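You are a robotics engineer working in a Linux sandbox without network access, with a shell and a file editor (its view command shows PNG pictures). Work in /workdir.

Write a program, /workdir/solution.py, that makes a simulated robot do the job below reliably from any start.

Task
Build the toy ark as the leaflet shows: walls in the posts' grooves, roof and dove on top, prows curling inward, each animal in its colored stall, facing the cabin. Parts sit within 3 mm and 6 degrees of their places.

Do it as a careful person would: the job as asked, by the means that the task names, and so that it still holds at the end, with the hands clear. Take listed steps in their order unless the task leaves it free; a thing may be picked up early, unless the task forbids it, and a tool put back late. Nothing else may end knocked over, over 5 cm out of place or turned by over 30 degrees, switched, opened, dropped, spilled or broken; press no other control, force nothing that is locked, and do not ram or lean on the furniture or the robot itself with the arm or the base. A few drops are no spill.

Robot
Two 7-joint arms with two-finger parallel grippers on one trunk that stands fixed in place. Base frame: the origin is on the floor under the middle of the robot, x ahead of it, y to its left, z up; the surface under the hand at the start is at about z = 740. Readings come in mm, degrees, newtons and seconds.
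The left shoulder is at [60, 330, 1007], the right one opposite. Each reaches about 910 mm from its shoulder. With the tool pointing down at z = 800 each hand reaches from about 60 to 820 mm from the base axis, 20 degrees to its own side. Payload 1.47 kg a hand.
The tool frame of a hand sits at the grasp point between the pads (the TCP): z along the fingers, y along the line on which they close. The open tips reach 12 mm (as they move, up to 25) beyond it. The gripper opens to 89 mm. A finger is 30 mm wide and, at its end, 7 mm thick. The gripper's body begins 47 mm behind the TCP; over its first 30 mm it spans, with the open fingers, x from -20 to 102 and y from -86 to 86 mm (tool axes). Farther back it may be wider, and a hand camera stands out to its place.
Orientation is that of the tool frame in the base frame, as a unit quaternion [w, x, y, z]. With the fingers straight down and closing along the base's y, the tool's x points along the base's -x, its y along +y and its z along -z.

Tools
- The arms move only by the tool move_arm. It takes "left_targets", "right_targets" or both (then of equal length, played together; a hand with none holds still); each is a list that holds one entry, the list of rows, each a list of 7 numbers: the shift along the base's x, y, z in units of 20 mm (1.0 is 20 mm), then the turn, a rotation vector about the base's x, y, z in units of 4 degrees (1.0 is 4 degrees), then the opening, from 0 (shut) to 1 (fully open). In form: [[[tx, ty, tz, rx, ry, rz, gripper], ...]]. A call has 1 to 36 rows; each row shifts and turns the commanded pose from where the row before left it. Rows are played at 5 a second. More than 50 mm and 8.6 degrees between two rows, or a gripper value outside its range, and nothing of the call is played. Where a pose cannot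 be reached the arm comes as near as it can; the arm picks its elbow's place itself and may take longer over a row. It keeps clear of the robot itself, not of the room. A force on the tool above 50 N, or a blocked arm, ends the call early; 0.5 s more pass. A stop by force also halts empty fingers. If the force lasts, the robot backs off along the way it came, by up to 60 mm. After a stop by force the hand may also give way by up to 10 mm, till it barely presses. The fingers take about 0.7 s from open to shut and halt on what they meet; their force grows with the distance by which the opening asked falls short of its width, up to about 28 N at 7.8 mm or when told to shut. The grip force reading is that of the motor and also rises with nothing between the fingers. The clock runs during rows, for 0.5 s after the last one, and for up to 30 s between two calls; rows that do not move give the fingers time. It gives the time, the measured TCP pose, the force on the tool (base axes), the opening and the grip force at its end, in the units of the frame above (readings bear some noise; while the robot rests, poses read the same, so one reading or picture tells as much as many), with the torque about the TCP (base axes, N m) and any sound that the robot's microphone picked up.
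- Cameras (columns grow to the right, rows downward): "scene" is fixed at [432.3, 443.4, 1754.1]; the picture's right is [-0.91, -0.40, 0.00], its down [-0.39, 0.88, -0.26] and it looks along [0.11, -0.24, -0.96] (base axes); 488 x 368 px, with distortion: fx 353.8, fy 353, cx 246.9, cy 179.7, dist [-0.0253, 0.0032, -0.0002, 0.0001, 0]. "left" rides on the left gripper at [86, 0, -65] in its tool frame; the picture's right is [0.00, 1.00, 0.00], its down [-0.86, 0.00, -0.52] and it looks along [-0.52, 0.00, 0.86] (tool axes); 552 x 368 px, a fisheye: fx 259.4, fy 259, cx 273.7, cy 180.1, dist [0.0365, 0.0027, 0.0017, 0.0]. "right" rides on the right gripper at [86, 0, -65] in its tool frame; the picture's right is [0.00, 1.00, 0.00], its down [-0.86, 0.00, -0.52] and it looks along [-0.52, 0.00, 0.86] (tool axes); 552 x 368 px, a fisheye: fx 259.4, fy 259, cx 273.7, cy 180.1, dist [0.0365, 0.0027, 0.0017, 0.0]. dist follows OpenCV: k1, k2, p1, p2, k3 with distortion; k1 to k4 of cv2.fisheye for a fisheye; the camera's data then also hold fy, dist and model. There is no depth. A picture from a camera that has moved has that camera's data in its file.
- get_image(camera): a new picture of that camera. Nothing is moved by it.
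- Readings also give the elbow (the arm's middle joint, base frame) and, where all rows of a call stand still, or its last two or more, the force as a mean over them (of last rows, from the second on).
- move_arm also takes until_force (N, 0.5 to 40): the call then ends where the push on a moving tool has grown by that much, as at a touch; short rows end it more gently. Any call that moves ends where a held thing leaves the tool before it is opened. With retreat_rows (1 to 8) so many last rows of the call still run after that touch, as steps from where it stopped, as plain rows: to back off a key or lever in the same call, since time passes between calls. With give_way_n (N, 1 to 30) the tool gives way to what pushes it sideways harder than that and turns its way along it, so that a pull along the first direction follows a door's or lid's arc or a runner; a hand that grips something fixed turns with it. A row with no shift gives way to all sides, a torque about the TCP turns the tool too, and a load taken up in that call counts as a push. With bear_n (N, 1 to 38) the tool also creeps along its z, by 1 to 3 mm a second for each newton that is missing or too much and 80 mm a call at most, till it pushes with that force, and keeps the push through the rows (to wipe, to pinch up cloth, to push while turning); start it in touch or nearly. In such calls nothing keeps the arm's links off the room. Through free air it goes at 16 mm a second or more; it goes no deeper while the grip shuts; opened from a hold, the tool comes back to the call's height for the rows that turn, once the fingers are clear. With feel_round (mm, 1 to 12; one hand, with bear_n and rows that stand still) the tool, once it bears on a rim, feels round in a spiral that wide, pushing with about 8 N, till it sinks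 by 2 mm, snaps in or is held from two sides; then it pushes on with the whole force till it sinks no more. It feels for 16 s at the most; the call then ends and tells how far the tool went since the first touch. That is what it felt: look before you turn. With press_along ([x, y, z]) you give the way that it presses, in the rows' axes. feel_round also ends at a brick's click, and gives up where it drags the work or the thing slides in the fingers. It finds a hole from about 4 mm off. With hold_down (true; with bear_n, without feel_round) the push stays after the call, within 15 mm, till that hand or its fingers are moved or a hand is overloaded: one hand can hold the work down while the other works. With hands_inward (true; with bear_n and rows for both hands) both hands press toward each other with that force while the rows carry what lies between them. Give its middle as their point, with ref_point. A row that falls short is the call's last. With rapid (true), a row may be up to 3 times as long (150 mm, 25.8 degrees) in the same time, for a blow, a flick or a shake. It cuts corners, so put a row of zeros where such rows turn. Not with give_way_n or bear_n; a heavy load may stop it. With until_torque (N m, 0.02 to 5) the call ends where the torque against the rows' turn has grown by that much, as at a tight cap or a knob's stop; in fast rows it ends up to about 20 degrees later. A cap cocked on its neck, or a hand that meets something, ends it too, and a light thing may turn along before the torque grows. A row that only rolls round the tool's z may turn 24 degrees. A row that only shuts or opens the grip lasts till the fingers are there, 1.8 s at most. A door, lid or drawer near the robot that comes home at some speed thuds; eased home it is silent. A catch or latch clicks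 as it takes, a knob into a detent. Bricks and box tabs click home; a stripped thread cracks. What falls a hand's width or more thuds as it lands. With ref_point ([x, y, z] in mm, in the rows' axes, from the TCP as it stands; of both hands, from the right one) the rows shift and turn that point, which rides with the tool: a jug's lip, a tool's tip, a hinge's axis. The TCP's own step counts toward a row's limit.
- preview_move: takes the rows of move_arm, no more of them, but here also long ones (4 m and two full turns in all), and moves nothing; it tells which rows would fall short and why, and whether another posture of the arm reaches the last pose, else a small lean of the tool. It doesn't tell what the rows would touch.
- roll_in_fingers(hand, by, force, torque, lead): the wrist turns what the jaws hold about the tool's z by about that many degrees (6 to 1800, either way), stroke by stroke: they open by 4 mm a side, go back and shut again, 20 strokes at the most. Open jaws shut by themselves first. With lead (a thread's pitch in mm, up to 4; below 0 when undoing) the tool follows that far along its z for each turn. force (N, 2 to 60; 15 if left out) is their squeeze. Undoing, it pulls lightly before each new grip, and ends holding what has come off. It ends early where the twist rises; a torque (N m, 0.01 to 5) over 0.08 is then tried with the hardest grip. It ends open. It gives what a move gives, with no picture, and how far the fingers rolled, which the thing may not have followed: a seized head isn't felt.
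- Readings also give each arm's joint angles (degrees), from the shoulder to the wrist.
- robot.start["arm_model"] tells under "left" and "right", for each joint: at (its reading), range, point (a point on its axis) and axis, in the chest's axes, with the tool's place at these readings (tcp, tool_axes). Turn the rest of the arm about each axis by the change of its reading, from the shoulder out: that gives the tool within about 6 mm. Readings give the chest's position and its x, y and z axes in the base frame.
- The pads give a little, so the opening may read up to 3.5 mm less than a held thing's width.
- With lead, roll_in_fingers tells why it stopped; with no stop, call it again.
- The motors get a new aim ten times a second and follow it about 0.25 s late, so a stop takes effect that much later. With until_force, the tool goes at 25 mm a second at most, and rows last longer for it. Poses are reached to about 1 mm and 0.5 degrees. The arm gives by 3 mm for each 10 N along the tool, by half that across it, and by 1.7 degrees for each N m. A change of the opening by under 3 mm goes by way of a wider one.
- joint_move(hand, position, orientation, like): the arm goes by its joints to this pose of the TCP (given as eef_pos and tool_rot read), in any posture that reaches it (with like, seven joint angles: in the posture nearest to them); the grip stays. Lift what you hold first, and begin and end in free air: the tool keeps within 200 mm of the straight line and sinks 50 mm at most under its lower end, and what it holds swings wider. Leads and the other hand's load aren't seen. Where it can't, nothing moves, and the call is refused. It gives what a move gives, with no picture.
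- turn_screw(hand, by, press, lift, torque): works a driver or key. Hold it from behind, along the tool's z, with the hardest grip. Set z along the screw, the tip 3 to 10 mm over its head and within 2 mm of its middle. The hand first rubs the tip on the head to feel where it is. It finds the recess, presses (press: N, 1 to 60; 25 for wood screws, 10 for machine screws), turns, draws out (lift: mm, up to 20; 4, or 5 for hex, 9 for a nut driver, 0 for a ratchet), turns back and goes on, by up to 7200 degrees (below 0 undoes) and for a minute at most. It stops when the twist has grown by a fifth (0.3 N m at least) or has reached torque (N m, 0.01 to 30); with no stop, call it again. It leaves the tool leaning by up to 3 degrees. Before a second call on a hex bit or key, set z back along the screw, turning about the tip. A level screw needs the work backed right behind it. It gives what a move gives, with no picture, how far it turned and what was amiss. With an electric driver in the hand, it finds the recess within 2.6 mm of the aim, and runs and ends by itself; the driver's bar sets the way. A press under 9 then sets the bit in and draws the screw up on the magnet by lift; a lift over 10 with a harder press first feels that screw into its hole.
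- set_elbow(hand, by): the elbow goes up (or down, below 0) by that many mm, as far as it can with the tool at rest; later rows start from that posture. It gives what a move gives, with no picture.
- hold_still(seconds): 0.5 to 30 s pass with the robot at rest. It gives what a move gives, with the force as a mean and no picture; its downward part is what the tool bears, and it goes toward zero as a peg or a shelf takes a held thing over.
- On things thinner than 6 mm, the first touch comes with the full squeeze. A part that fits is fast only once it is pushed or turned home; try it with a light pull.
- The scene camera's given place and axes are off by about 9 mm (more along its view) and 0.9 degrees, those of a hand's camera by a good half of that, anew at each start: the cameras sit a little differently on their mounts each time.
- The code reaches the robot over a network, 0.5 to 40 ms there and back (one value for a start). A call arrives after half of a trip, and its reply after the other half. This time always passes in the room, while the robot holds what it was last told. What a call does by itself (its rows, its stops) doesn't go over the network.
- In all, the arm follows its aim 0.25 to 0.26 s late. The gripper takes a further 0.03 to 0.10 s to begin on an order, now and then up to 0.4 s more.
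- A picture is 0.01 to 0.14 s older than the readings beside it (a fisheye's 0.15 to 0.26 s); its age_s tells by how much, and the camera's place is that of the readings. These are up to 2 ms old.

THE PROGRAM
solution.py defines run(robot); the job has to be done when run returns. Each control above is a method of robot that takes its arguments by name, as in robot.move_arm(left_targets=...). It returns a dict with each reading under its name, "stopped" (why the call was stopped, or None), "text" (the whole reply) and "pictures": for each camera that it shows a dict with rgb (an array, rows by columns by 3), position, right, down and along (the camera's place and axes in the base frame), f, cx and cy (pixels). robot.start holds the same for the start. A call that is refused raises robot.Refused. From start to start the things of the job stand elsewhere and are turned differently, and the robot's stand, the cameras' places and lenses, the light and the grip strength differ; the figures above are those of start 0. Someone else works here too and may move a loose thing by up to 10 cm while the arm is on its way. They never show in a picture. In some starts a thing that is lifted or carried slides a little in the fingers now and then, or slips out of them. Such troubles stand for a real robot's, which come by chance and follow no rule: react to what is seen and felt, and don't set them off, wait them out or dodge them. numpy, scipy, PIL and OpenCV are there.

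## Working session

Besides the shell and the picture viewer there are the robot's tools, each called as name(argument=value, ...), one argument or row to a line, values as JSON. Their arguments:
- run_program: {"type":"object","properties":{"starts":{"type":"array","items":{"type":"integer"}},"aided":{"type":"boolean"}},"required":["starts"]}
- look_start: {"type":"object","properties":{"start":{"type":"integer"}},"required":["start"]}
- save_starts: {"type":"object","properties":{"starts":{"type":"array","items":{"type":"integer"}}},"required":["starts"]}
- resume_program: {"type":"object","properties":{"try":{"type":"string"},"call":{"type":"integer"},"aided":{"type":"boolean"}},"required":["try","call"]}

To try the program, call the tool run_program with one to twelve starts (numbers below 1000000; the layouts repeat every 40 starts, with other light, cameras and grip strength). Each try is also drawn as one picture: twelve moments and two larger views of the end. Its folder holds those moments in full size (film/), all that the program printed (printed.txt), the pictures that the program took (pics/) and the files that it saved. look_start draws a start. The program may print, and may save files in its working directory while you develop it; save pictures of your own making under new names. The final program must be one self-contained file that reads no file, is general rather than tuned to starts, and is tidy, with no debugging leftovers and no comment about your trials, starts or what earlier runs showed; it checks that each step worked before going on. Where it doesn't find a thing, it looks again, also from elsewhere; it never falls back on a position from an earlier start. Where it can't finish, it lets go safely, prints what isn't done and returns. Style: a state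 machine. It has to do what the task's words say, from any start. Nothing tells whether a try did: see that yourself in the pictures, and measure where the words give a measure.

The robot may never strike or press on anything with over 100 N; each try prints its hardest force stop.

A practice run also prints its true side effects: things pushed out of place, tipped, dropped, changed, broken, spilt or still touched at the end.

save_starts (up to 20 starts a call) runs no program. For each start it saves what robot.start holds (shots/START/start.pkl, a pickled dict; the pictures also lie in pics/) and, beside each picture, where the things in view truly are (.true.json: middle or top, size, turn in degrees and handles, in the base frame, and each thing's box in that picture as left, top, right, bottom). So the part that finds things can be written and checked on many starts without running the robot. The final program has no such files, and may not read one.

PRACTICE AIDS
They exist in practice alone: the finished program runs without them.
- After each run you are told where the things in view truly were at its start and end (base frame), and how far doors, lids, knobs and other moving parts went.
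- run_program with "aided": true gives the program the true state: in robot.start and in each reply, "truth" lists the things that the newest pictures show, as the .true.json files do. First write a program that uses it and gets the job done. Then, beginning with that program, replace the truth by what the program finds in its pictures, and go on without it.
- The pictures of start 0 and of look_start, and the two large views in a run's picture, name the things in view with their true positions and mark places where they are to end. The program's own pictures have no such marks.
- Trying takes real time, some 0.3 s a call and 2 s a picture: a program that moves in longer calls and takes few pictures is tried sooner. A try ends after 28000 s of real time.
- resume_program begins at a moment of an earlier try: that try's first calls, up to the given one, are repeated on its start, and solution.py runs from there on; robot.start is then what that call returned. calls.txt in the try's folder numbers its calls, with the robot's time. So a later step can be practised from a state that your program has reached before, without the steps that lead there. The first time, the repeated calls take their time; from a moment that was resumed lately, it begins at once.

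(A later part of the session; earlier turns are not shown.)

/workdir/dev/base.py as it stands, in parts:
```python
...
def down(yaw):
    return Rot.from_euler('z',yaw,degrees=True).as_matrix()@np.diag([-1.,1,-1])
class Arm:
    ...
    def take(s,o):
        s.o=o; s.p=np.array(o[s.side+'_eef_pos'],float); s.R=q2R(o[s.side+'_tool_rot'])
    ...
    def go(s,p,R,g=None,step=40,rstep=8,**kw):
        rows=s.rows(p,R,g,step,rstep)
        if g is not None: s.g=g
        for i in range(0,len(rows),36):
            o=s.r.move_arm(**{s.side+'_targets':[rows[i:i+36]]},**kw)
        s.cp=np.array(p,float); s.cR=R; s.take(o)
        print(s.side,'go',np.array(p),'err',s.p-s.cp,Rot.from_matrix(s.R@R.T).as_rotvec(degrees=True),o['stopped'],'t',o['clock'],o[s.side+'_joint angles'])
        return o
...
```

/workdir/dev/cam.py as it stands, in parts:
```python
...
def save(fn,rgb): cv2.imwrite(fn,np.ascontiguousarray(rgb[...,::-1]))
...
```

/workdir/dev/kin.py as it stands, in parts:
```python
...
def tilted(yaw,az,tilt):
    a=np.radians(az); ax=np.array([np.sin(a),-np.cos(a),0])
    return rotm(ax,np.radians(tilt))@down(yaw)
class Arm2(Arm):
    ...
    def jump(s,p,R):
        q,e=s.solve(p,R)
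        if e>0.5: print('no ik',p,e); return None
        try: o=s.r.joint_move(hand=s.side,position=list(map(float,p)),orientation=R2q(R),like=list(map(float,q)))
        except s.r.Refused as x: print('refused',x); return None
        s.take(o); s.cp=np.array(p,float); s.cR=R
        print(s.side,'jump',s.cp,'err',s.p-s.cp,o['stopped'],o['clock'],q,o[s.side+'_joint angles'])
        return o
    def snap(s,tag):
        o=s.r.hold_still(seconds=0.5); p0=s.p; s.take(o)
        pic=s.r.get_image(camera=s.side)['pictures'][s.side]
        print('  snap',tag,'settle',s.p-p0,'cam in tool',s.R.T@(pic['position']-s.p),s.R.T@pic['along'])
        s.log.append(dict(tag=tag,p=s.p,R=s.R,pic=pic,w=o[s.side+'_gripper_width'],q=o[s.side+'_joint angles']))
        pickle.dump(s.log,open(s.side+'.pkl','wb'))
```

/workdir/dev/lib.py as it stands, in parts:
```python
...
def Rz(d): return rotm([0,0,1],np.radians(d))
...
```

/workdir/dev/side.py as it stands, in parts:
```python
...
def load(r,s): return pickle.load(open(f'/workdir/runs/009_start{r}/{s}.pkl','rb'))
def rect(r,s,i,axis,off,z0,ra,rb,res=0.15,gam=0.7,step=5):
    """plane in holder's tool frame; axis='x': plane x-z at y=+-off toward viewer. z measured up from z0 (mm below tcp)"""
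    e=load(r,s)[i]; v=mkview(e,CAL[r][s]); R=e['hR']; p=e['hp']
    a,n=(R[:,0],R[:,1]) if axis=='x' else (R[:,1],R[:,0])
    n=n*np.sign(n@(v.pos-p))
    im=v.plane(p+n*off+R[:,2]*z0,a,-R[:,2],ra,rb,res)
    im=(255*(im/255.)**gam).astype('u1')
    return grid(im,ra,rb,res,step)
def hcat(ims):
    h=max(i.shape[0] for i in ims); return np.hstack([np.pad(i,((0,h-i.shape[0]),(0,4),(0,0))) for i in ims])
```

```bash
cd /workdir; cat dev/ba.py dev/side.py dev/e6.py; cat tools/mont.py tools/up.py tools/topdown.py
```

```text
import sys; sys.path.insert(0,'/workdir/dev')
from lib import *
from scipy.optimize import least_squares
from scipy.ndimage import map_coordinates
G0=np.array([55,36,21,96,143,21,41,17,182,15.])
def rects(g):
    r=[(a*g[0],b*g[1],g[2],g[2]) for a in(-1,1) for b in(-1,1)]
    r+=[(a*x,b*g[5],g[6],g[7]) for a in(-1,1) for b in(-1,1) for x in (g[3],g[4])]
    r+=[(a*g[8],0,g[9],g[9]) for a in(-1,1)]
    return r
def samples(g):
    P=[];N=[]
    for x,y,l,w in rects(g):
        for t in np.linspace(-.3,.3,4):
            for s in(-1,1):
                P+=[(x+t*l,y+s*w/2,0),(x+s*l/2,y+t*w,0)];N+=[(0,s,0),(s,0,0)]
    return np.array(P),np.array(N,float)
def measure(v,P,N,rng):
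    T=np.cross(N,[0,0,1.]); uv=v.proj(P); t=v.proj(P+T*.5)-uv; n=np.stack([-t[:,1],t[:,0]],1); n/=np.linalg.norm(n,axis=1)[:,None]
    o=v.proj(P+N*.5)-uv; n*=np.sign((o*n).sum(1))[:,None]
    s=np.arange(-rng-1,rng+1.01,.25); q=uv[:,None]+s[None,:,None]*n[:,None]
    im=cv2.remap(v.rgb.astype('f4'),q[...,0].astype('f4'),q[...,1].astype('f4'),cv2.INTER_CUBIC)
    d=np.linalg.norm(im[:,4:]-im[:,:-4],axis=2); s=s[2:-2]
    k=d[:,1:-1].argmax(1)+1; i=np.arange(len(k)); a,b,c=d[i,k-1],d[i,k],d[i,k+1]
    off=s[k]+.25*np.clip(.5*(a-c)/(a-2*b+c-1e-9),-1,1)
    ok=(b>20)&(np.abs(off)<rng)&(uv[:,0]>5)&(uv[:,0]<546)&(uv[:,1]>5)&(uv[:,1]<362)&(im[:,-1,0]>110)&(np.linalg.norm(t,axis=1)>.3)
    return uv+off[:,None]*n,n,ok
def calib(run,H,mode='pic',geo=False,intr=False,verbose=True,sides=('left','right')):
    V=[]
    for k,side in enumerate(('left','right')):
        if side not in sides: continue
        for e in pickle.load(open(f'/workdir/runs/{run}/{side}.pkl','rb')):
            if e['tag']!='hull': continue
            pic=dict(e['pic'])
            if mode=='tcp':
                R=e['R']@CAM_R; pic.update(position=e['p']+e['R']@CAM_P,right=R[:,0],down=R[:,1],along=R[:,2])
            v=View(pic); v.h=k; V.append(v)
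    x=np.r_[H,np.zeros(12),G0,np.zeros(8)]
    free=np.r_[np.ones(16),np.full(10,geo),np.full(8,intr)].astype(bool)
    def setup(x):
        for v in V:
            v.set(x[4+6*v.h:10+6*v.h]); i=x[26+4*v.h:30+4*v.h]
            v.f=np.array([v.pic['f'],v.pic['fy']])+i[0]; v.c=np.array([v.pic['cx'],v.pic['cy']])+i[1:3]; v.k=np.array(v.pic['dist'])+[i[3]/100,0,0,0]
        P,N=samples(x[16:26]); R=Rz(x[3]); return P@R.T+x[:3],N@R.T
    for rng in (7,5,3,2,2):
        P,N=setup(x); M=[measure(v,P,N,rng) for v in V]
        def res(y,split=False):
            z=x.copy(); z[free]=y; P,N=setup(z)
            r=[((v.proj(P)-m)*n).sum(1)[ok] for v,(m,n,ok) in zip(V,M)]
            return r if split else np.concatenate(r+[z[4:16]*.01,z[26:]*.01])
        x[free]=least_squares(res,x[free],loss='cauchy',f_scale=.3*rng/2).x
    r=res(x[free],True)
    if verbose: print(run,mode,'hull',x[:4],'\n L',x[4:10],'R',x[10:16],'\n geo',x[16:26],'intr',x[26:],'\n mad',np.array([np.median(np.abs(a))*1.48 for a in r]),np.median(np.abs(np.concatenate(r)))*1.48)
    return x
if __name__=='__main__':
  for run,H in (('006_start35',[664,-46,794,-91]),('006_start26',[684,38,794,84])):
    for mode in('pic','tcp'):
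        calib(run,H,mode,True)
    calib(run,H,'pic',True,True)
import sys; sys.path.insert(0,'/workdir/dev')
from lib import *
def load(r,s): return pickle.load(open(f'/workdir/runs/009_start{r}/{s}.pkl','rb'))
def rect(r,s,i,axis,off,z0,ra,rb,res=0.15,gam=0.7,step=5):
    """plane in holder's tool frame; axis='x': plane x-z at y=+-off toward viewer. z measured up from z0 (mm below tcp)"""
    e=load(r,s)[i]; v=mkview(e,CAL[r][s]); R=e['hR']; p=e['hp']
    a,n=(R[:,0],R[:,1]) if axis=='x' else (R[:,1],R[:,0])
    n=n*np.sign(n@(v.pos-p))
    im=v.plane(p+n*off+R[:,2]*z0,a,-R[:,2],ra,rb,res)
    im=(255*(im/255.)**gam).astype('u1')
    return grid(im,ra,rb,res,step)
def hcat(ims):
    h=max(i.shape[0] for i in ims); return np.hstack([np.pad(i,((0,h-i.shape[0]),(0,4),(0,0))) for i in ims])
def run(robot):
    T=robot.start['truth']; H=np.array([t for t in T if t['name']=='ark hull'][0]['centre']); 
    A={s:Arm2(robot,s) for s in ('left','right')}; L,R=A['left'],A['right']
    def park(a): a.jump([420,a.sg*400,1050],down(180))
    def still(a,g,n=1):
        o=robot.move_arm(**{a.side+'_targets':[[[0,0,0,0,0,0,g]]*n]}); a.g=g; a.take(o); return o
    park(L); park(R)
    def view(v,h,dist=135,dz=-25):
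        e=np.radians(17); z=np.array([0,-v.sg*np.cos(e),-np.sin(e)]); y=np.array([0,v.sg*np.sin(e),-np.cos(e)]); x=np.cross(y,z)
        Rt=np.column_stack([x,y,z])@CAM_R.T
        c=np.array([520,h.sg*60,1100+dz])-z*(dist+100)
        assert v.jump(c-Rt@CAM_P,Rt)
        v.go(v.cp+z*100,v.cR,step=25); return z
    def shot(h,v,tag):
        v.snap(tag); h.take(robot.hold_still(seconds=.5)); v.log[-1].update(hp=h.p,hR=h.R,hw=h.o[h.side+'_gripper_width']); pickle.dump(v.log,open(v.side+'.pkl','wb'))
    def show(h,v,tag,yaws=(0,45,90),bottom=True,dist=140,dz=-30):
        P=np.array([520,h.sg*60,1100.])
        h.jump(P,down(180)); z=view(v,h,dist,dz)
        for y in yaws:
            h.go(P,down(180-h.sg*y)); shot(h,v,tag)
        if bottom:
            h.go(P+[0,h.sg*40,-20],down(180)); h.go(P+[0,h.sg*40,-20],tilted(180,-h.sg*90,70)); shot(h,v,tag)
            h.go(P+[0,h.sg*40,0],down(180))
        v.go(v.cp-z*150,v.cR)
    def fetch(h,v,tag,p,Rg,g=.5,**kw):
        still(h,g); p=np.array(p,float)
        assert h.jump(p+[0,0,90],Rg); h.go(p+[0,0,20],Rg); h.go(p,Rg,step=10); o=still(h,0); print(tag,'grip',o[h.side+'_gripper_width'],o[h.side+'_gripper_force'],o[h.side+'_force'])
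        h.snap(tag+' held')
        h.go(p+[0,0,30],Rg,step=10); h.go(p+[-10,0,110],Rg)
        show(h,v,tag,**kw)
        assert h.jump(p+[-10,0,110],Rg); h.go(p+[0,0,25],Rg); o=h.go(p,Rg,step=4,until_force=4); still(h,g); h.cp=h.p.copy(); h.go(p+[-10,0,110],Rg)
    if H[0]>680:
        for g in (1,.5,.15):
            still(L,g); show(L,R,'grip',yaws=(0,90),bottom=False,dist=200,dz=20)
        fetch(L,R,'post',[464,282,840],down(65+90),dz=-45,yaws=(0,45,90,-45,-90))
        fetch(L,R,'endwall',[675,308,832],down(180),g=.3,yaws=(0,90),dz=-40)
        fetch(L,R,'door',[675,346,832],down(180),g=.3,yaws=(0,90,150),dist=150,dz=-40,bottom=False)
        fetch(L,R,'window',[675,422,832],down(180),g=.3,yaws=(0,150),dist=150,dz=-40,bottom=False)
        park(L); still(L,1)
        fetch(R,L,'lion',[510,-208,800],down(104),g=.4)
    else:
        fetch(R,L,'prow',[487,-399,830],down(-90),g=.4,dz=-45)
        fetch(R,L,'dove',[507,-283,804],down(74),g=.4)
        fetch(R,L,'elephant',[531,-87.5,800],down(103),g=.4)
        fetch(R,L,'sheep',[442,-411,795],down(166),g=.4)
        fetch(R,L,'roof',[783-4,-343+3,805],tilted(148,-32,18),g=.4,dist=190,yaws=(0,45,90))
        park(R); still(R,1)
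        fetch(L,R,'giraffe',[457,77,836],down(-171),g=.4,dz=-45)
import sys,cv2,numpy as np
# mont.py out cols scale [rot180] files...
out,cols,s=sys.argv[1],int(sys.argv[2]),float(sys.argv[3]); fs=sys.argv[4:]
rot=fs[0]=='rot'
if rot: fs=fs[1:]
ims=[]
for f in fs:
    im=cv2.imread(f)
    if rot: im=im[::-1,::-1]
    im=cv2.resize(im,None,fx=s,fy=s,interpolation=cv2.INTER_CUBIC if s>1 else cv2.INTER_AREA)
    cv2.putText(im,'/'.join(f.split('/')[-3::2])[-34:],(4,14),0,0.45,(0,255,255),1); ims.append(im)
h=max(i.shape[0] for i in ims); w=max(i.shape[1] for i in ims)
M=np.zeros((h*((len(ims)+cols-1)//cols),w*cols,3),np.uint8)
for k,i in enumerate(ims): M[k//cols*h:k//cols*h+i.shape[0],k%cols*w:k%cols*w+i.shape[1]]=i
cv2.imwrite(out,M)
import sys,cv2
# up.py in out scale [x0 y0 x1 y1]
im=cv2.imread(sys.argv[1]); s=float(sys.argv[3])
if len(sys.argv)>4:
    x0,y0,x1,y1=map(int,sys.argv[4:8]); im=im[y0:y1,x0:x1]
cv2.imwrite(sys.argv[2],cv2.resize(im,None,fx=s,fy=s,interpolation=cv2.INTER_CUBIC))
import pickle,numpy as np,cv2,sys
ims=[]
for s in map(int,sys.argv[2:]):
    p=pickle.load(open(f'/workdir/shots/{s}/start.pkl','rb'))['pictures']['scene']
    X,Y=np.meshgrid(np.arange(1020,380,-1.8),np.arange(640,-620,-1.8),indexing='ij')
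    P=np.stack([X,Y,np.full_like(X,760)],-1)-p['position']
    x=P@p['right']/(P@p['along']);y=P@p['down']/(P@p['along']);r=x*x+y*y;k=1+p['dist'][0]*r+p['dist'][1]*r*r
    im=cv2.remap(p['rgb'][...,::-1].copy(),(x*k*p['f']+p['cx']).astype('f4'),(y*k*p['fy']+p['cy']).astype('f4'),cv2.INTER_CUBIC)
    cv2.putText(im,str(s),(4,24),0,0.9,(0,255,255),2); ims.append(im)
while len(ims)%3: ims.append(ims[0]*0)
cv2.imwrite(sys.argv[1],np.vstack([np.hstack(ims[i:i+3]) for i in range(0,len(ims),3)]))
```

View /workdir/start0/pics/000_scene.png

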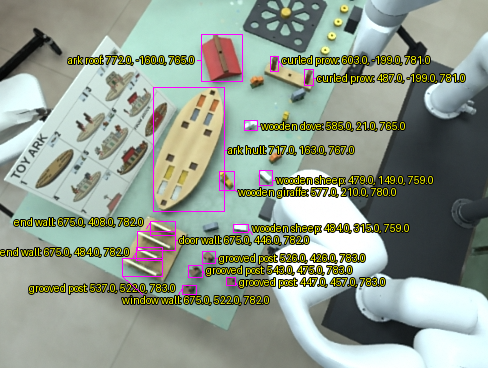

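```bash
cd /workdir; python tools/topdown.py view/td.png 0 1 2 3 4 5 6 7 8; ls view; cat shots/0/pics/000_scene.true.json | head -c 3000
```

```text
a.png
b.png
c.png
td.png
{"time_s": 0.0, "things": [{"name": "ark hull", "centre": [717.0, 163.0, 767.0], "size": [400.0, 144.0, 54.0], "yaw": -86.0, "tilt": 0, "foot_top_z": [740.0, 794.0], "box": [153, 87, 224, 211]}, {"name": "grooved post", "centre": [526.0, 426.0, 783.0], "size": [20.0, 20.0, 86.0], "yaw": -112.0, "tilt": 0, "foot_top_z": [740.0, 826.0], "box": [202, 251, 215, 263]}, {"name": "grooved post", "centre": [447.0, 457.0, 783.0], "size": [20.0, 20.0, 86.0], "yaw": 28.0, "tilt": 0, "foot_top_z": [740.0, 826.0], "box": [226, 277, 235, 285]}, {"name": "grooved post", "centre": [537.0, 522.0, 783.0], "size": [20.0, 20.0, 86.0], "yaw": 14.0, "tilt": 0, "foot_top_z": [740.0, 826.0], "box": [182, 285, 196, 294]}, {"name": "grooved post", "centre": [543.0, 475.0, 783.0], "size": [20.0, 20.0, 86.0], "yaw": 65.0, "tilt": 0, "foot_top_z": [740.0, 826.0], "box": [188, 265, 202, 277]}, {"name": "door wall", "centre": [675.0, 446.0, 782.0], "size": [98.0, 6.0, 71.0], "yaw": 0.0, "tilt": 0, "foot_top_z": [746.0, 817.0], "box": [137, 231, 175, 250]}, {"name": "window wall", "centre": [675.0, 522.0, 782.0], "size": [98.0, 6.0, 71.0], "yaw": 0.0, "tilt": 0, "foot_top_z": [746.0, 817.0], "box": [122, 258, 162, 276]}, {"name": "end wall", "centre": [675.0, 484.0, 782.0], "size": [60.0, 6.0, 71.0], "yaw": 0.0, "tilt": 0, "foot_top_z": [746.0, 817.0], "box": [136, 247, 162, 260]}, {"name": "end wall", "centre": [675.0, 408.0, 782.0], "size": [60.0, 6.0, 71.0], "yaw": 0.0, "tilt": 0, "foot_top_z": [746.0, 817.0], "box": [150, 221, 175, 235]}, {"name": "ark roof", "centre": [772.0, -160.0, 765.0], "size": [138.0, 104.0, 50.0], "yaw":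 130.0, "tilt": 0, "foot_top_z": [740.0, 790.0], "box": [201, 34, 242, 81]}, {"name": "curled prow", "centre": [487.0, -199.0, 781.0], "size": [22.0, 14.0, 69.0], "yaw": -90.0, "tilt": 0, "foot_top_z": [746.0, 815.0], "box": [304, 69, 313, 85]}, {"name": "curled prow", "centre": [603.0, -199.0, 781.0], "size": [22.0, 14.0, 69.0], "yaw": -90.0, "tilt": 0, "foot_top_z": [746.0, 815.0], "box": [270, 56, 278, 71]}, {"name": "wooden dove", "centre": [585.0, 21.0, 765.0], "size": [39.0, 12.0, 50.0], "yaw": 42.0, "tilt": 0, "foot_top_z": [740.0, 790.0], "box": [244, 120, 257, 130]}, {"name": "wooden sheep", "centre": [484.0, 315.0, 759.0], "size": [42.0, 16.0, 38.0], "yaw": -165.0, "tilt": 0, "foot_top_z": [740.0, 778.0], "box": [233, 224, 248, 232]}, {"name": "wooden sheep", "centre": [479.0, 149.0, 759.0], "size": [42.0, 16.0, 38.0], "yaw": 159.0, "tilt": 0, "foot_top_z": [740.0, 778.0], "box": [259, 170, 272, 185]}, {"name": "wooden giraffe", "centre": [577.0, 210.0, 780.0], "size": [42.0, 16.0, 80.0], "yaw": -21.0, "tilt": 0, "foot_top_z": [740.0, 820.0], "box": [219, 171, 234, 190]}]}
```

View /workdir/view/td.png

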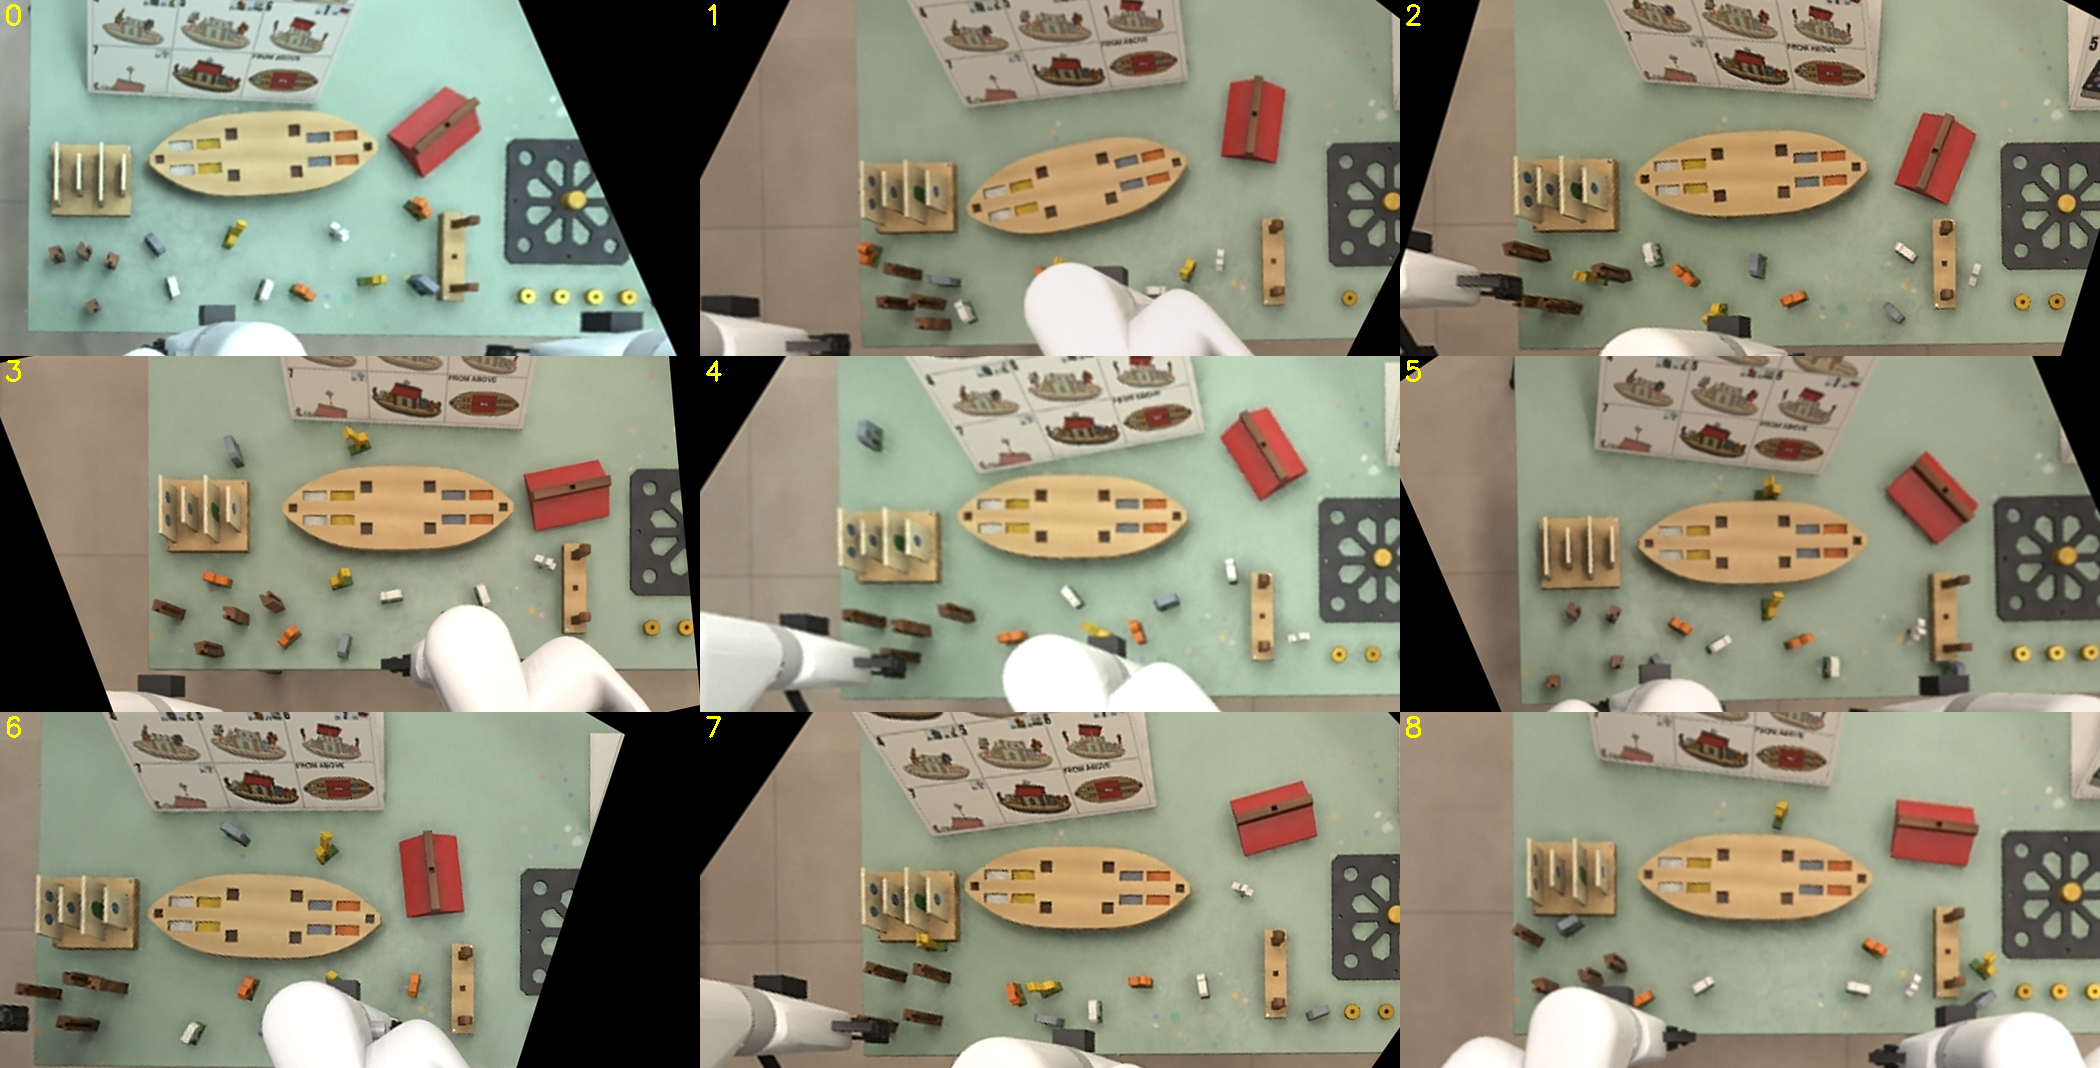

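```bash
cd /workdir; cat > /tmp/m1.py <<'E'
import sys; sys.path.insert(0,'/workdir/dev')
from side import *
for r in (26,35):
  for s in ('left','right'):
    for i,e in enumerate(load(r,s)):
        print(r,s,i,e['tag'],e.get('hw'), None if 'hR' not in e else (np.round(e['hR'][:,0],2),np.round(e['hR'][:,2],2)))
E
python /tmp/m1.py
```

```text
26 left 0 post held None None
26 left 1 endwall held None None
26 left 2 door held None None
26 left 3 window held None None
26 left 4 lion 14.0 (array([1., 0., 0.]), array([ 0., -0., -1.]))
26 left 5 lion 14.0 (array([0.71, 0.7 , 0.  ]), array([ 0., -0., -1.]))
26 left 6 lion 14.0 (array([-0.,  1.,  0.]), array([ 0.,  0., -1.]))
26 left 7 lion 14.0 (array([1., 0., 0.]), array([-0.  ,  0.94, -0.35]))
26 right 0 grip 88.8 (array([ 1., -0.,  0.]), array([ 0., -0., -1.]))
26 right 1 grip 88.8 (array([ 0., -1.,  0.]), array([ 0., -0., -1.]))
26 right 2 grip 44.0 (array([1., 0., 0.]), array([ 0.,  0., -1.]))
26 right 3 grip 44.0 (array([-0., -1.,  0.]), array([ 0., -0., -1.]))
26 right 4 grip 13.2 (array([1., 0., 0.]), array([ 0.,  0., -1.]))
26 right 5 grip 13.2 (array([ 0., -1.,  0.]), array([ 0.,  0., -1.]))
26 right 6 post 20.0 (array([ 1., -0., -0.]), array([ 0.,  0., -1.]))
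26 right 7 post 20.0 (array([ 0.71, -0.7 , -0.  ]), array([-0.,  0., -1.]))
26 right 8 post 20.0 (array([ 0., -1., -0.]), array([ 0.,  0., -1.]))
26 right 9 post 20.0 (array([ 0.71,  0.7 , -0.  ]), array([-0., -0., -1.]))
26 right 10 post 20.0 (array([-0.,  1., -0.]), array([-0., -0., -1.]))
26 right 11 post 20.0 (array([1., 0., 0.]), array([ 0.  , -0.94, -0.34]))
26 right 12 endwall 6.0 (array([ 1., -0., -0.]), array([-0., -0., -1.]))
26 right 13 endwall 6.0 (array([ 0., -1., -0.]), array([-0.,  0., -1.]))
26 right 14 endwall 6.0 (array([ 1., -0.,  0.]), array([-0.  , -0.94, -0.34]))
26 right 15 door 6.4 (array([1., 0., 0.]), array([ 0., -0., -1.]))
26 right 16 door 6.4 (array([ 0., -1.,  0.]), array([ 0., -0., -1.]))
26 right 17 door 6.4 (array([-0.86, -0.5 ,  0.  ]), array([ 0., -0., -1.]))
26 right 18 window 5.9 (array([ 1., -0.,  0.]), array([ 0., -0., -1.]))
26 right 19 window 5.9 (array([-0.86, -0.51,  0.  ]), array([ 0., -0., -1.]))
26 right 20 lion held None None
35 left 0 prow 13.9 (array([1., 0., 0.]), array([ 0., -0., -1.]))
35 left 1 prow 13.9 (array([ 0.71,  0.71, -0.  ]), array([ 0., -0., -1.]))
35 left 2 prow 13.9 (array([0., 1., 0.]), array([ 0.,  0., -1.]))
35 left 3 prow 13.9 (array([ 1., -0., -0.]), array([-0.  ,  0.94, -0.34]))
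35 left 4 dove 12.2 (array([1., 0., 0.]), array([ 0., -0., -1.]))
35 left 5 dove 12.2 (array([ 0.71,  0.71, -0.  ]), array([-0., -0., -1.]))
35 left 6 dove 12.2 (array([ 0.,  1., -0.]), array([-0., -0., -1.]))
35 left 7 dove 12.2 (array([1., 0., 0.]), array([ 0.  ,  0.94, -0.34]))
35 left 8 elephant 14.0 (array([ 1., -0.,  0.]), array([ 0., -0., -1.]))
35 left 9 elephant 14.0 (array([0.71, 0.7 , 0.  ]), array([ 0.,  0., -1.]))
35 left 10 elephant 14.0 (array([ 0.01,  1.  , -0.  ]), array([-0., -0., -1.]))
35 left 11 elephant 14.0 (array([ 1.  ,  0.01, -0.  ]), array([-0.01,  0.94, -0.34]))
35 left 12 sheep 14.0 (array([ 1., -0., -0.]), array([-0.,  0., -1.]))
35 left 13 sheep 14.0 (array([0.71, 0.71, 0.  ]), array([-0.,  0., -1.]))
35 left 14 sheep 14.0 (array([0., 1., 0.]), array([ 0., -0., -1.]))
35 left 15 sheep 14.0 (array([ 1., -0.,  0.]), array([ 0.  ,  0.94, -0.34]))
35 left 16 roof 15.9 (array([ 1., -0.,  0.]), array([ 0.,  0., -1.]))
35 left 17 roof 15.9 (array([0.7 , 0.71, 0.  ]), array([ 0.,  0., -1.]))
35 left 18 roof 15.9 (array([0., 1., 0.]), array([ 0.,  0., -1.]))
35 left 19 roof 15.9 (array([ 1.,  0., -0.]), array([-0.  ,  0.94, -0.34]))
35 left 20 giraffe held None None
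35 right 0 prow held None None
35 right 1 dove held None None
35 right 2 elephant held None None
35 right 3 sheep held None None
35 right 4 roof held None None
35 right 5 giraffe 13.9 (array([1., 0., 0.]), array([ 0.,  0., -1.]))
35 right 6 giraffe 13.9 (array([ 0.71, -0.71,  0.  ]), array([ 0.,  0., -1.]))
35 right 7 giraffe 13.9 (array([-0., -1.,  0.]), array([ 0., -0., -1.]))
35 right 8 giraffe 13.9 (array([1., 0., 0.]), array([ 0.  , -0.94, -0.34]))
```

```bash
cd /workdir; cat > /tmp/m2.py <<'E'
import sys; sys.path.insert(0,'/workdir/dev')
from side import *
ims=[rect(26,'left',4,'x',7,60,(-30,30),(-5,60),res=.13),
rect(35,'left',8,'x',7,60,(-30,30),(-5,60),res=.13),
rect(35,'left',12,'x',7,55,(-30,30),(-5,60),res=.13),
rect(35,'left',4,'x',6,64,(-30,30),(-5,60),res=.13)]
a=hcat(ims)
ims=[rect(26,'left',6,'y',15,60,(-30,30),(-5,60),res=.13),
rect(35,'left',10,'y',15,60,(-30,30),(-5,60),res=.13),
rect(35,'left',14,'y',15,55,(-30,30),(-5,60),res=.13),
rect(35,'left',6,'y',4,64,(-30,30),(-5,60),res=.13)]
save('view/a.png',np.vstack([a,hcat(ims)]))
E
python /tmp/m2.py
```

```text
(no output)
```

View /workdir/view/a.png

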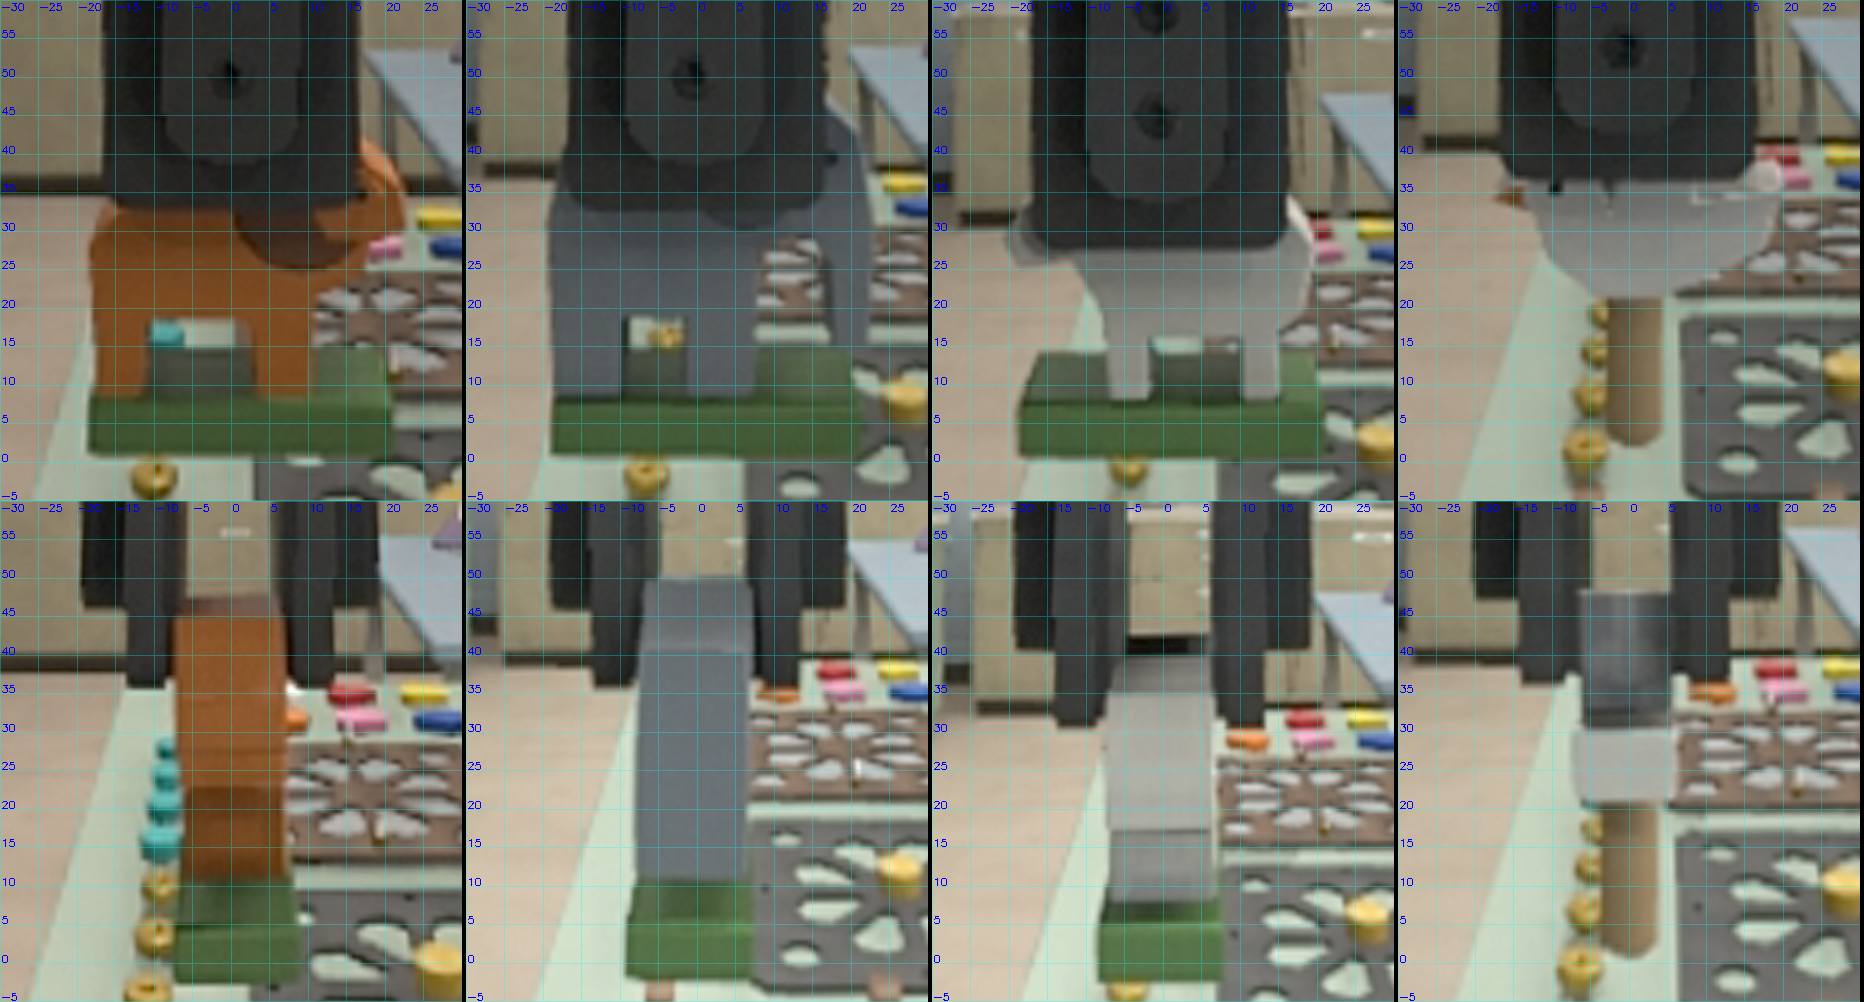

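```bash
cd /workdir; cat > /tmp/l.py <<'E'
import json,numpy as np,glob
for s in range(40):
    T=json.load(open(f'shots/{s}/pics/000_scene.true.json'))['things']
    g=lambda n:[t for t in T if t['name']==n]
    h=g('ark hull')[0]; c=np.array(h['centre'][:2]); a=np.radians(h['yaw']); R=np.array([[np.cos(a),-np.sin(a)],[np.sin(a),np.cos(a)]])
    def d(p):
        p=c+R@p; return min(np.hypot(p[0]-60,p[1]-330),np.hypot(p[0]-60,p[1]+330))
    an=max(d(np.array([x,y])) for x in(-144,-96,96,144) for y in(-21,21))
    r=g('ark roof'); w=g('door wall'); p=g('curled prow')
    print(s,c,h['yaw'],'stall %.0f'%an,'ctr %.0f'%d(np.zeros(2)),'roof',r and (r[0]['centre'][:2],r[0]['yaw'],round(np.hypot(r[0]['centre'][0]-60,abs(r[0]['centre'][1])-330))),'door',w and w[0]['centre'][:2],'prow',p and p[0]['centre'][:2])
E
python /tmp/l.py
```

```text
0 [717. 163.] -86.0 stall 754 ctr 678 roof ([772.0, -160.0], 130.0, 732) door [675.0, 446.0] prow [487.0, -199.0]
1 [681. -45.] -78.0 stall 690 ctr 683 roof ([803.0, -363.0], -8.0, 744) door [675.0, 246.0] prow [487.0, -399.0]
2 [699. -13.] -87.0 stall 701 ctr 713 roof ([735.0, -331.0], 157.0, 675) door [675.0, 296.0] prow [487.0, -349.0]
3 [727. -78.] -90.0 stall 755 ctr 713 roof ([765.0, -381.0], -79.0, 707) door [725.0, 246.0] prow [537.0, -399.0]
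4 [717. -65.] -90.0 stall 741 ctr 708 roof ([843.0, -400.0], 32.0, 786) door [675.0, 246.0] prow [487.0, -399.0]
5 [679.  11.] -90.0 stall 685 ctr 696 roof ([764.0, -330.0], 42.0, 704) door [675.0, 296.0] prow [487.0, -349.0]
6 [664. 149.] -91.0 stall 702 ctr 631 roof ([747.0, -138.0], 7.0, 713) door [675.0, 446.0] prow [487.0, -199.0]
7 [694. -44.] -91.0 stall 713 ctr 696 roof ([831.0, -393.0], 105.0, 774) door [675.0, 246.0] prow [487.0, -399.0]
8 [717.  -4.] -91.0 stall 720 ctr 733 roof ([809.0, -321.0], -97.0, 749) door [725.0, 296.0] prow [537.0, -349.0]
9 [683.  46.] -88.0 stall 706 ctr 685 roof ([873.0, -230.0], -53.0, 819) door [675.0, 346.0] prow [487.0, -299.0]
10 [675. -50.] -90.0 stall 697 ctr 676 roof ([812.0, -353.0], 59.0, 752) door [675.0, 246.0] prow [487.0, -399.0]
11 [727.  22.] -90.0 stall 734 ctr 735 roof ([927.0, -332.0], -33.0, 867) door [725.0, 296.0] prow [537.0, -349.0]
12 [717. 140.] -89.0 stall 755 ctr 684 roof ([707.0, -191.0], -81.0, 662) door [675.0, 446.0] prow [487.0, -199.0]
13 [675. 150.] -90.0 stall 714 ctr 641 roof ([750.0, -226.0], -1.0, 698) door [675.0, 446.0] prow [487.0, -199.0]
14 [722.  69.] -83.0 stall 759 ctr 712 roof ([868.0, -278.0], -50.0, 810) door [725.0, 346.0] prow [537.0, -299.0]
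15 [715. 157.] -94.0 stall 738 ctr 677 roof ([759.0, -216.0], 0.0, 708) door [675.0, 446.0] prow [487.0, -199.0]
16 [661. 136.] -92.0 stall 696 ctr 632 roof ([794.0, -200.0], -33.0, 745) door [675.0, 446.0] prow [487.0, -199.0]
17 [766. -13.] -94.0 stall 775 ctr 774 roof ([874.0, -356.0], -77.0, 814) door [725.0, 296.0] prow [537.0, -349.0]
18 [666.  55.] -86.0 stall 697 ctr 665 roof ([752.0, -257.0], -24.0, 696) door [675.0, 396.0] prow [487.0, -249.0]
19 [676. -28.] -98.0 stall 702 ctr 686 roof ([755.0, -324.0], -169.0, 695) door [675.0, 296.0] prow [487.0, -349.0]
20 [722. 169.] -90.0 stall 748 ctr 681 roof ([783.0, -146.0], -113.0, 746) door [725.0, 446.0] prow [537.0, -199.0]
21 [711.  33.] -86.0 stall 730 ctr 716 roof ([787.0, -275.0], 178.0, 729) door [675.0, 346.0] prow [487.0, -299.0]
22 [743. -29.] 76.0 stall 775 ctr 746 roof ([881.0, -385.0], 173.0, 823) door [725.0, 246.0] prow [537.0, -399.0]
23 [681. -28.] -92.0 stall 697 ctr 691 roof ([750.0, -406.0], 11.0, 694) door [675.0, 246.0] prow [487.0, -399.0]
24 [716. -37.] -87.0 stall 724 ctr 718 roof ([748.0, -328.0], -170.0, 688) door [675.0, 246.0] prow [487.0, -399.0]
25 [707. -33.] -93.0 stall 724 ctr 712 roof ([705.0, -362.0], 111.0, 646) door [675.0, 246.0] prow [487.0, -399.0]
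26 [684.  38.] 84.0 stall 690 ctr 689 roof ([831.0, -304.0], -74.0, 771) door [675.0, 346.0] prow [487.0, -299.0]
27 [688.   2.] -86.0 stall 697 ctr 708 roof ([762.0, -305.0], 19.0, 702) door [675.0, 296.0] prow [487.0, -349.0]
28 [676.  -6.] 89.0 stall 682 ctr 696 roof ([695.0, -292.0], 90.0, 636) door [675.0, 346.0] prow [487.0, -299.0]
29 [690.  71.] -90.0 stall 719 ctr 681 roof ([794.0, -250.0], 167.0, 738) door [675.0, 396.0] prow [487.0, -249.0]
30 [677.  98.] 78.0 stall 700 ctr 659 roof ([743.0, -226.0], 29.0, 691) door [675.0, 396.0] prow [487.0, -249.0]
31 [716.  14.] -95.0 stall 720 ctr 728 roof ([735.0, -341.0], -166.0, 675) door [675.0, 296.0] prow [487.0, -349.0]
32 [690.  42.] -87.0 stall 712 ctr 693 roof ([517.0, -154.0], 72.0, 490) door [675.0, 346.0] prow [487.0, -299.0]
33 [704.  44.] -88.0 stall 724 ctr 705 roof ([785.0, -284.0], 56.0, 726) door [675.0, 346.0] prow [487.0, -299.0]
34 [673.  45.] -90.0 stall 693 ctr 676 roof ([715.0, -292.0], -107.0, 656) door [675.0, 346.0] prow [487.0, -299.0]
35 [664. -46.] -91.0 stall 687 ctr 667 roof ([783.0, -343.0], -32.0, 723) door [675.0, 246.0] prow [487.0, -399.0]
36 [703. -38.] 91.0 stall 716 ctr 706 roof ([851.0, -344.0], -1.0, 791) door [675.0, 296.0] prow [487.0, -349.0]
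37 [692.  16.] -93.0 stall 694 ctr 706 roof ([774.0, -320.0], -151.0, 714) door [675.0, 296.0] prow [487.0, -349.0]
38 [678.  44.] -90.0 stall 697 ctr 681 roof ([726.0, -258.0], 127.0, 670) door [675.0, 346.0] prow [487.0, -299.0]
39 [666. -55.] -91.0 stall 692 ctr 665 roof ([811.0, -342.0], -168.0, 751) door [675.0, 246.0] prow [487.0, -399.0]
```

```bash
cd /workdir; cat > dev/e7.py <<'E'
def run(robot):
    T=robot.start['truth']; h=[t for t in T if t['name']=='ark hull'][0]; H=np.array(h['centre'],float); H[2]=794
    A={s:Arm2(robot,s) for s in ('left','right')}; L,R=A['left'],A['right']
    def park(a): a.jump([420,a.sg*400,1050],down(180))
    def still(a,g,n=1):
        o=robot.move_arm(**{a.side+'_targets':[[[0,0,0,0,0,0,g]]*n]}); a.g=g; a.take(o); return o
    def hull():
        t=[t for t in robot.get_image(camera='scene')['truth'] if t['name']=='ark hull'][0]; print('hull',t['centre'],t['yaw'],t['tilt']); return np.array([*t['centre'][:2],794.]),t['yaw']
    park(L); park(R)
    if H[0]>740:
        for a in (L,R,L,R):
            H,yaw=hull()
            S=H+Rz(yaw)@[-a.sg*144,-21,0]
            Rg=tilted(yaw+(180 if a.sg>0 else 180),yaw+90,14)
            still(a,.7); w=a.o[a.side+'_gripper_width']
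            far=Rg[:,1]*np.sign(Rg[0,1])
            p=S-far*(w/2+3.5)-Rg[:,2]*20.5
            if not a.jump(p+[0,0,60],Rg): continue
            a.go(p+[0,0,10],Rg); a.snap('hook')
            o=a.go(p+[0,0,-15],Rg,step=4,until_force=3); print('depth',a.p-p,o[a.side+'_force'])
            a.cp=a.p.copy(); a.go(a.p+[0,0,2],Rg)
            for k in range(3):
                o=a.go(a.cp+[-15,0,0],Rg,step=5); print('pull',o[a.side+'_force'],o[a.side+'_wrist_torque'])
            a.go(a.cp+[3,0,0],Rg); a.go(a.cp+[0,0,60],Rg); park(a)
        hull()
    else:
        def side(a,tag,c,yaw,z,offs=(-20,)):
            for y in (yaw+90,yaw-90):
                Rg=down(y); p=np.array([c[0],c[1],z])+Rg[:,0]*20
                if not a.jump(p+[0,0,90],Rg): continue
                a.go(p,Rg); a.snap(tag); a.go(p+[0,0,90],Rg)
        for t in T:
            if t['name'] in('wooden sheep','wooden giraffe','wooden dove'): print(t)
        side(R,'dove',(507,-283),74,815)
        side(R,'elephant',(531,-87.5),103,815)
        side(R,'sheep',(442,-411),166,810)
        side(R,'prow',(487,-399),-90,840)
        park(R)
        side(L,'giraffe',(457,77),-171,845)
E
cat dev/base.py dev/kin.py dev/e7.py > solution.py; python tools/topdown.py view/td.png 17 35 26; cat runs/009_start35/printed.txt | head -20
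```

```text
prow grip 13.9 28.3 [-0.7, 0.5, -0.1]
stopped in row 6 (right hand): the force on the tool changed
dove grip 12.2 28.1 [-0.9, 0.3, -0.1]
elephant grip 14.0 27.6 [0.3, 0.0, 0.1]
sheep grip 14.0 28.3 [0.6, -1.0, 0.5]
stopped in row 4 (right hand): the force on the tool changed
roof grip 15.9 28.0 [-0.6, 0.0, 0.6]
giraffe grip 13.9 28.0 [0.3, 0.3, 0.3]
```

View /workdir/view/td.png

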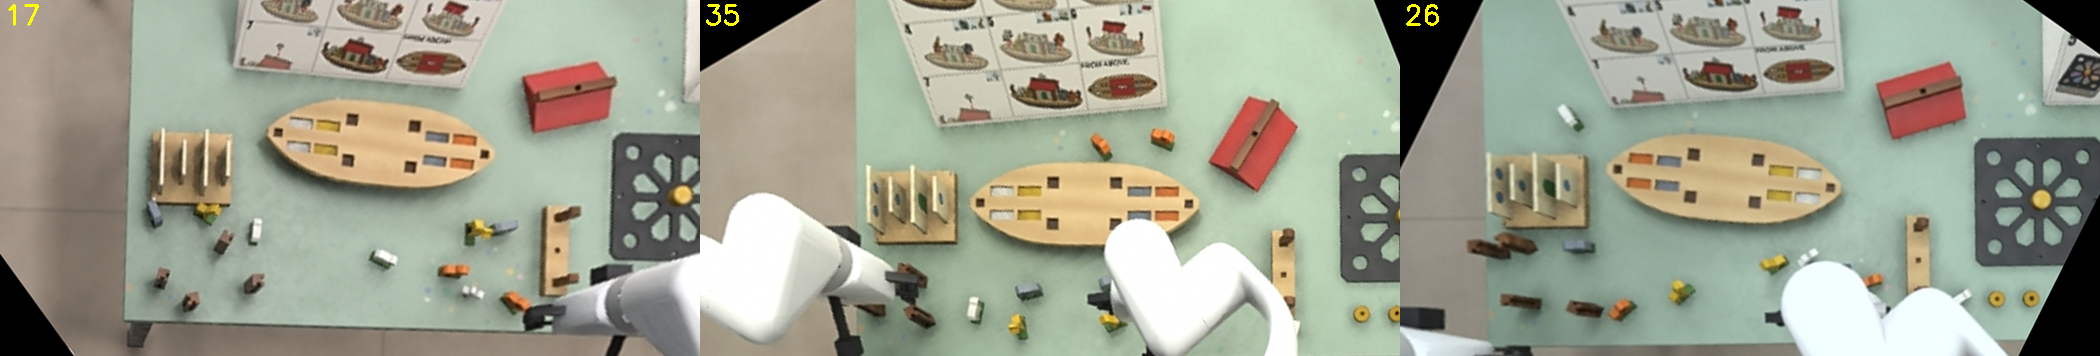

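```bash
cd /workdir; python - <<'E'
s=open('dev/e7.py').read()
s=s.replace("""        side(R,'dove',(507,-283),74,815)""","""        if H[0]>680:
            side(R,'lion',(510,-208),104,812); park(R)
            for t in T:
                if t['name']=='grooved post':
                    c=np.array(t['centre'],float); c[2]=875; Rg=down(t['yaw']+180 if abs(t['yaw'])<90 else t['yaw'])
                    if L.jump(c+Rg[:,0]*-30+[0,0,60],Rg): L.go(c+Rg[:,0]*-30,Rg); L.snap('post %d %d %d'%(c[0],c[1],t['yaw'])); L.go(c+Rg[:,0]*-30+[0,0,60],Rg)
            for y in (90,180,-90):
                if L.jump([660,365,900],down(y)): L.snap('rack')
            park(L)
            for y in (90,180,-90):
                if R.jump([545,-299,900],down(y)): R.snap('holder')
            return
        side(R,'dove',(507,-283),74,815)""")
open('dev/e7.py','w').write(s)
E
cat dev/base.py dev/kin.py dev/e7.py > solution.py
```

```text
(no output)
```

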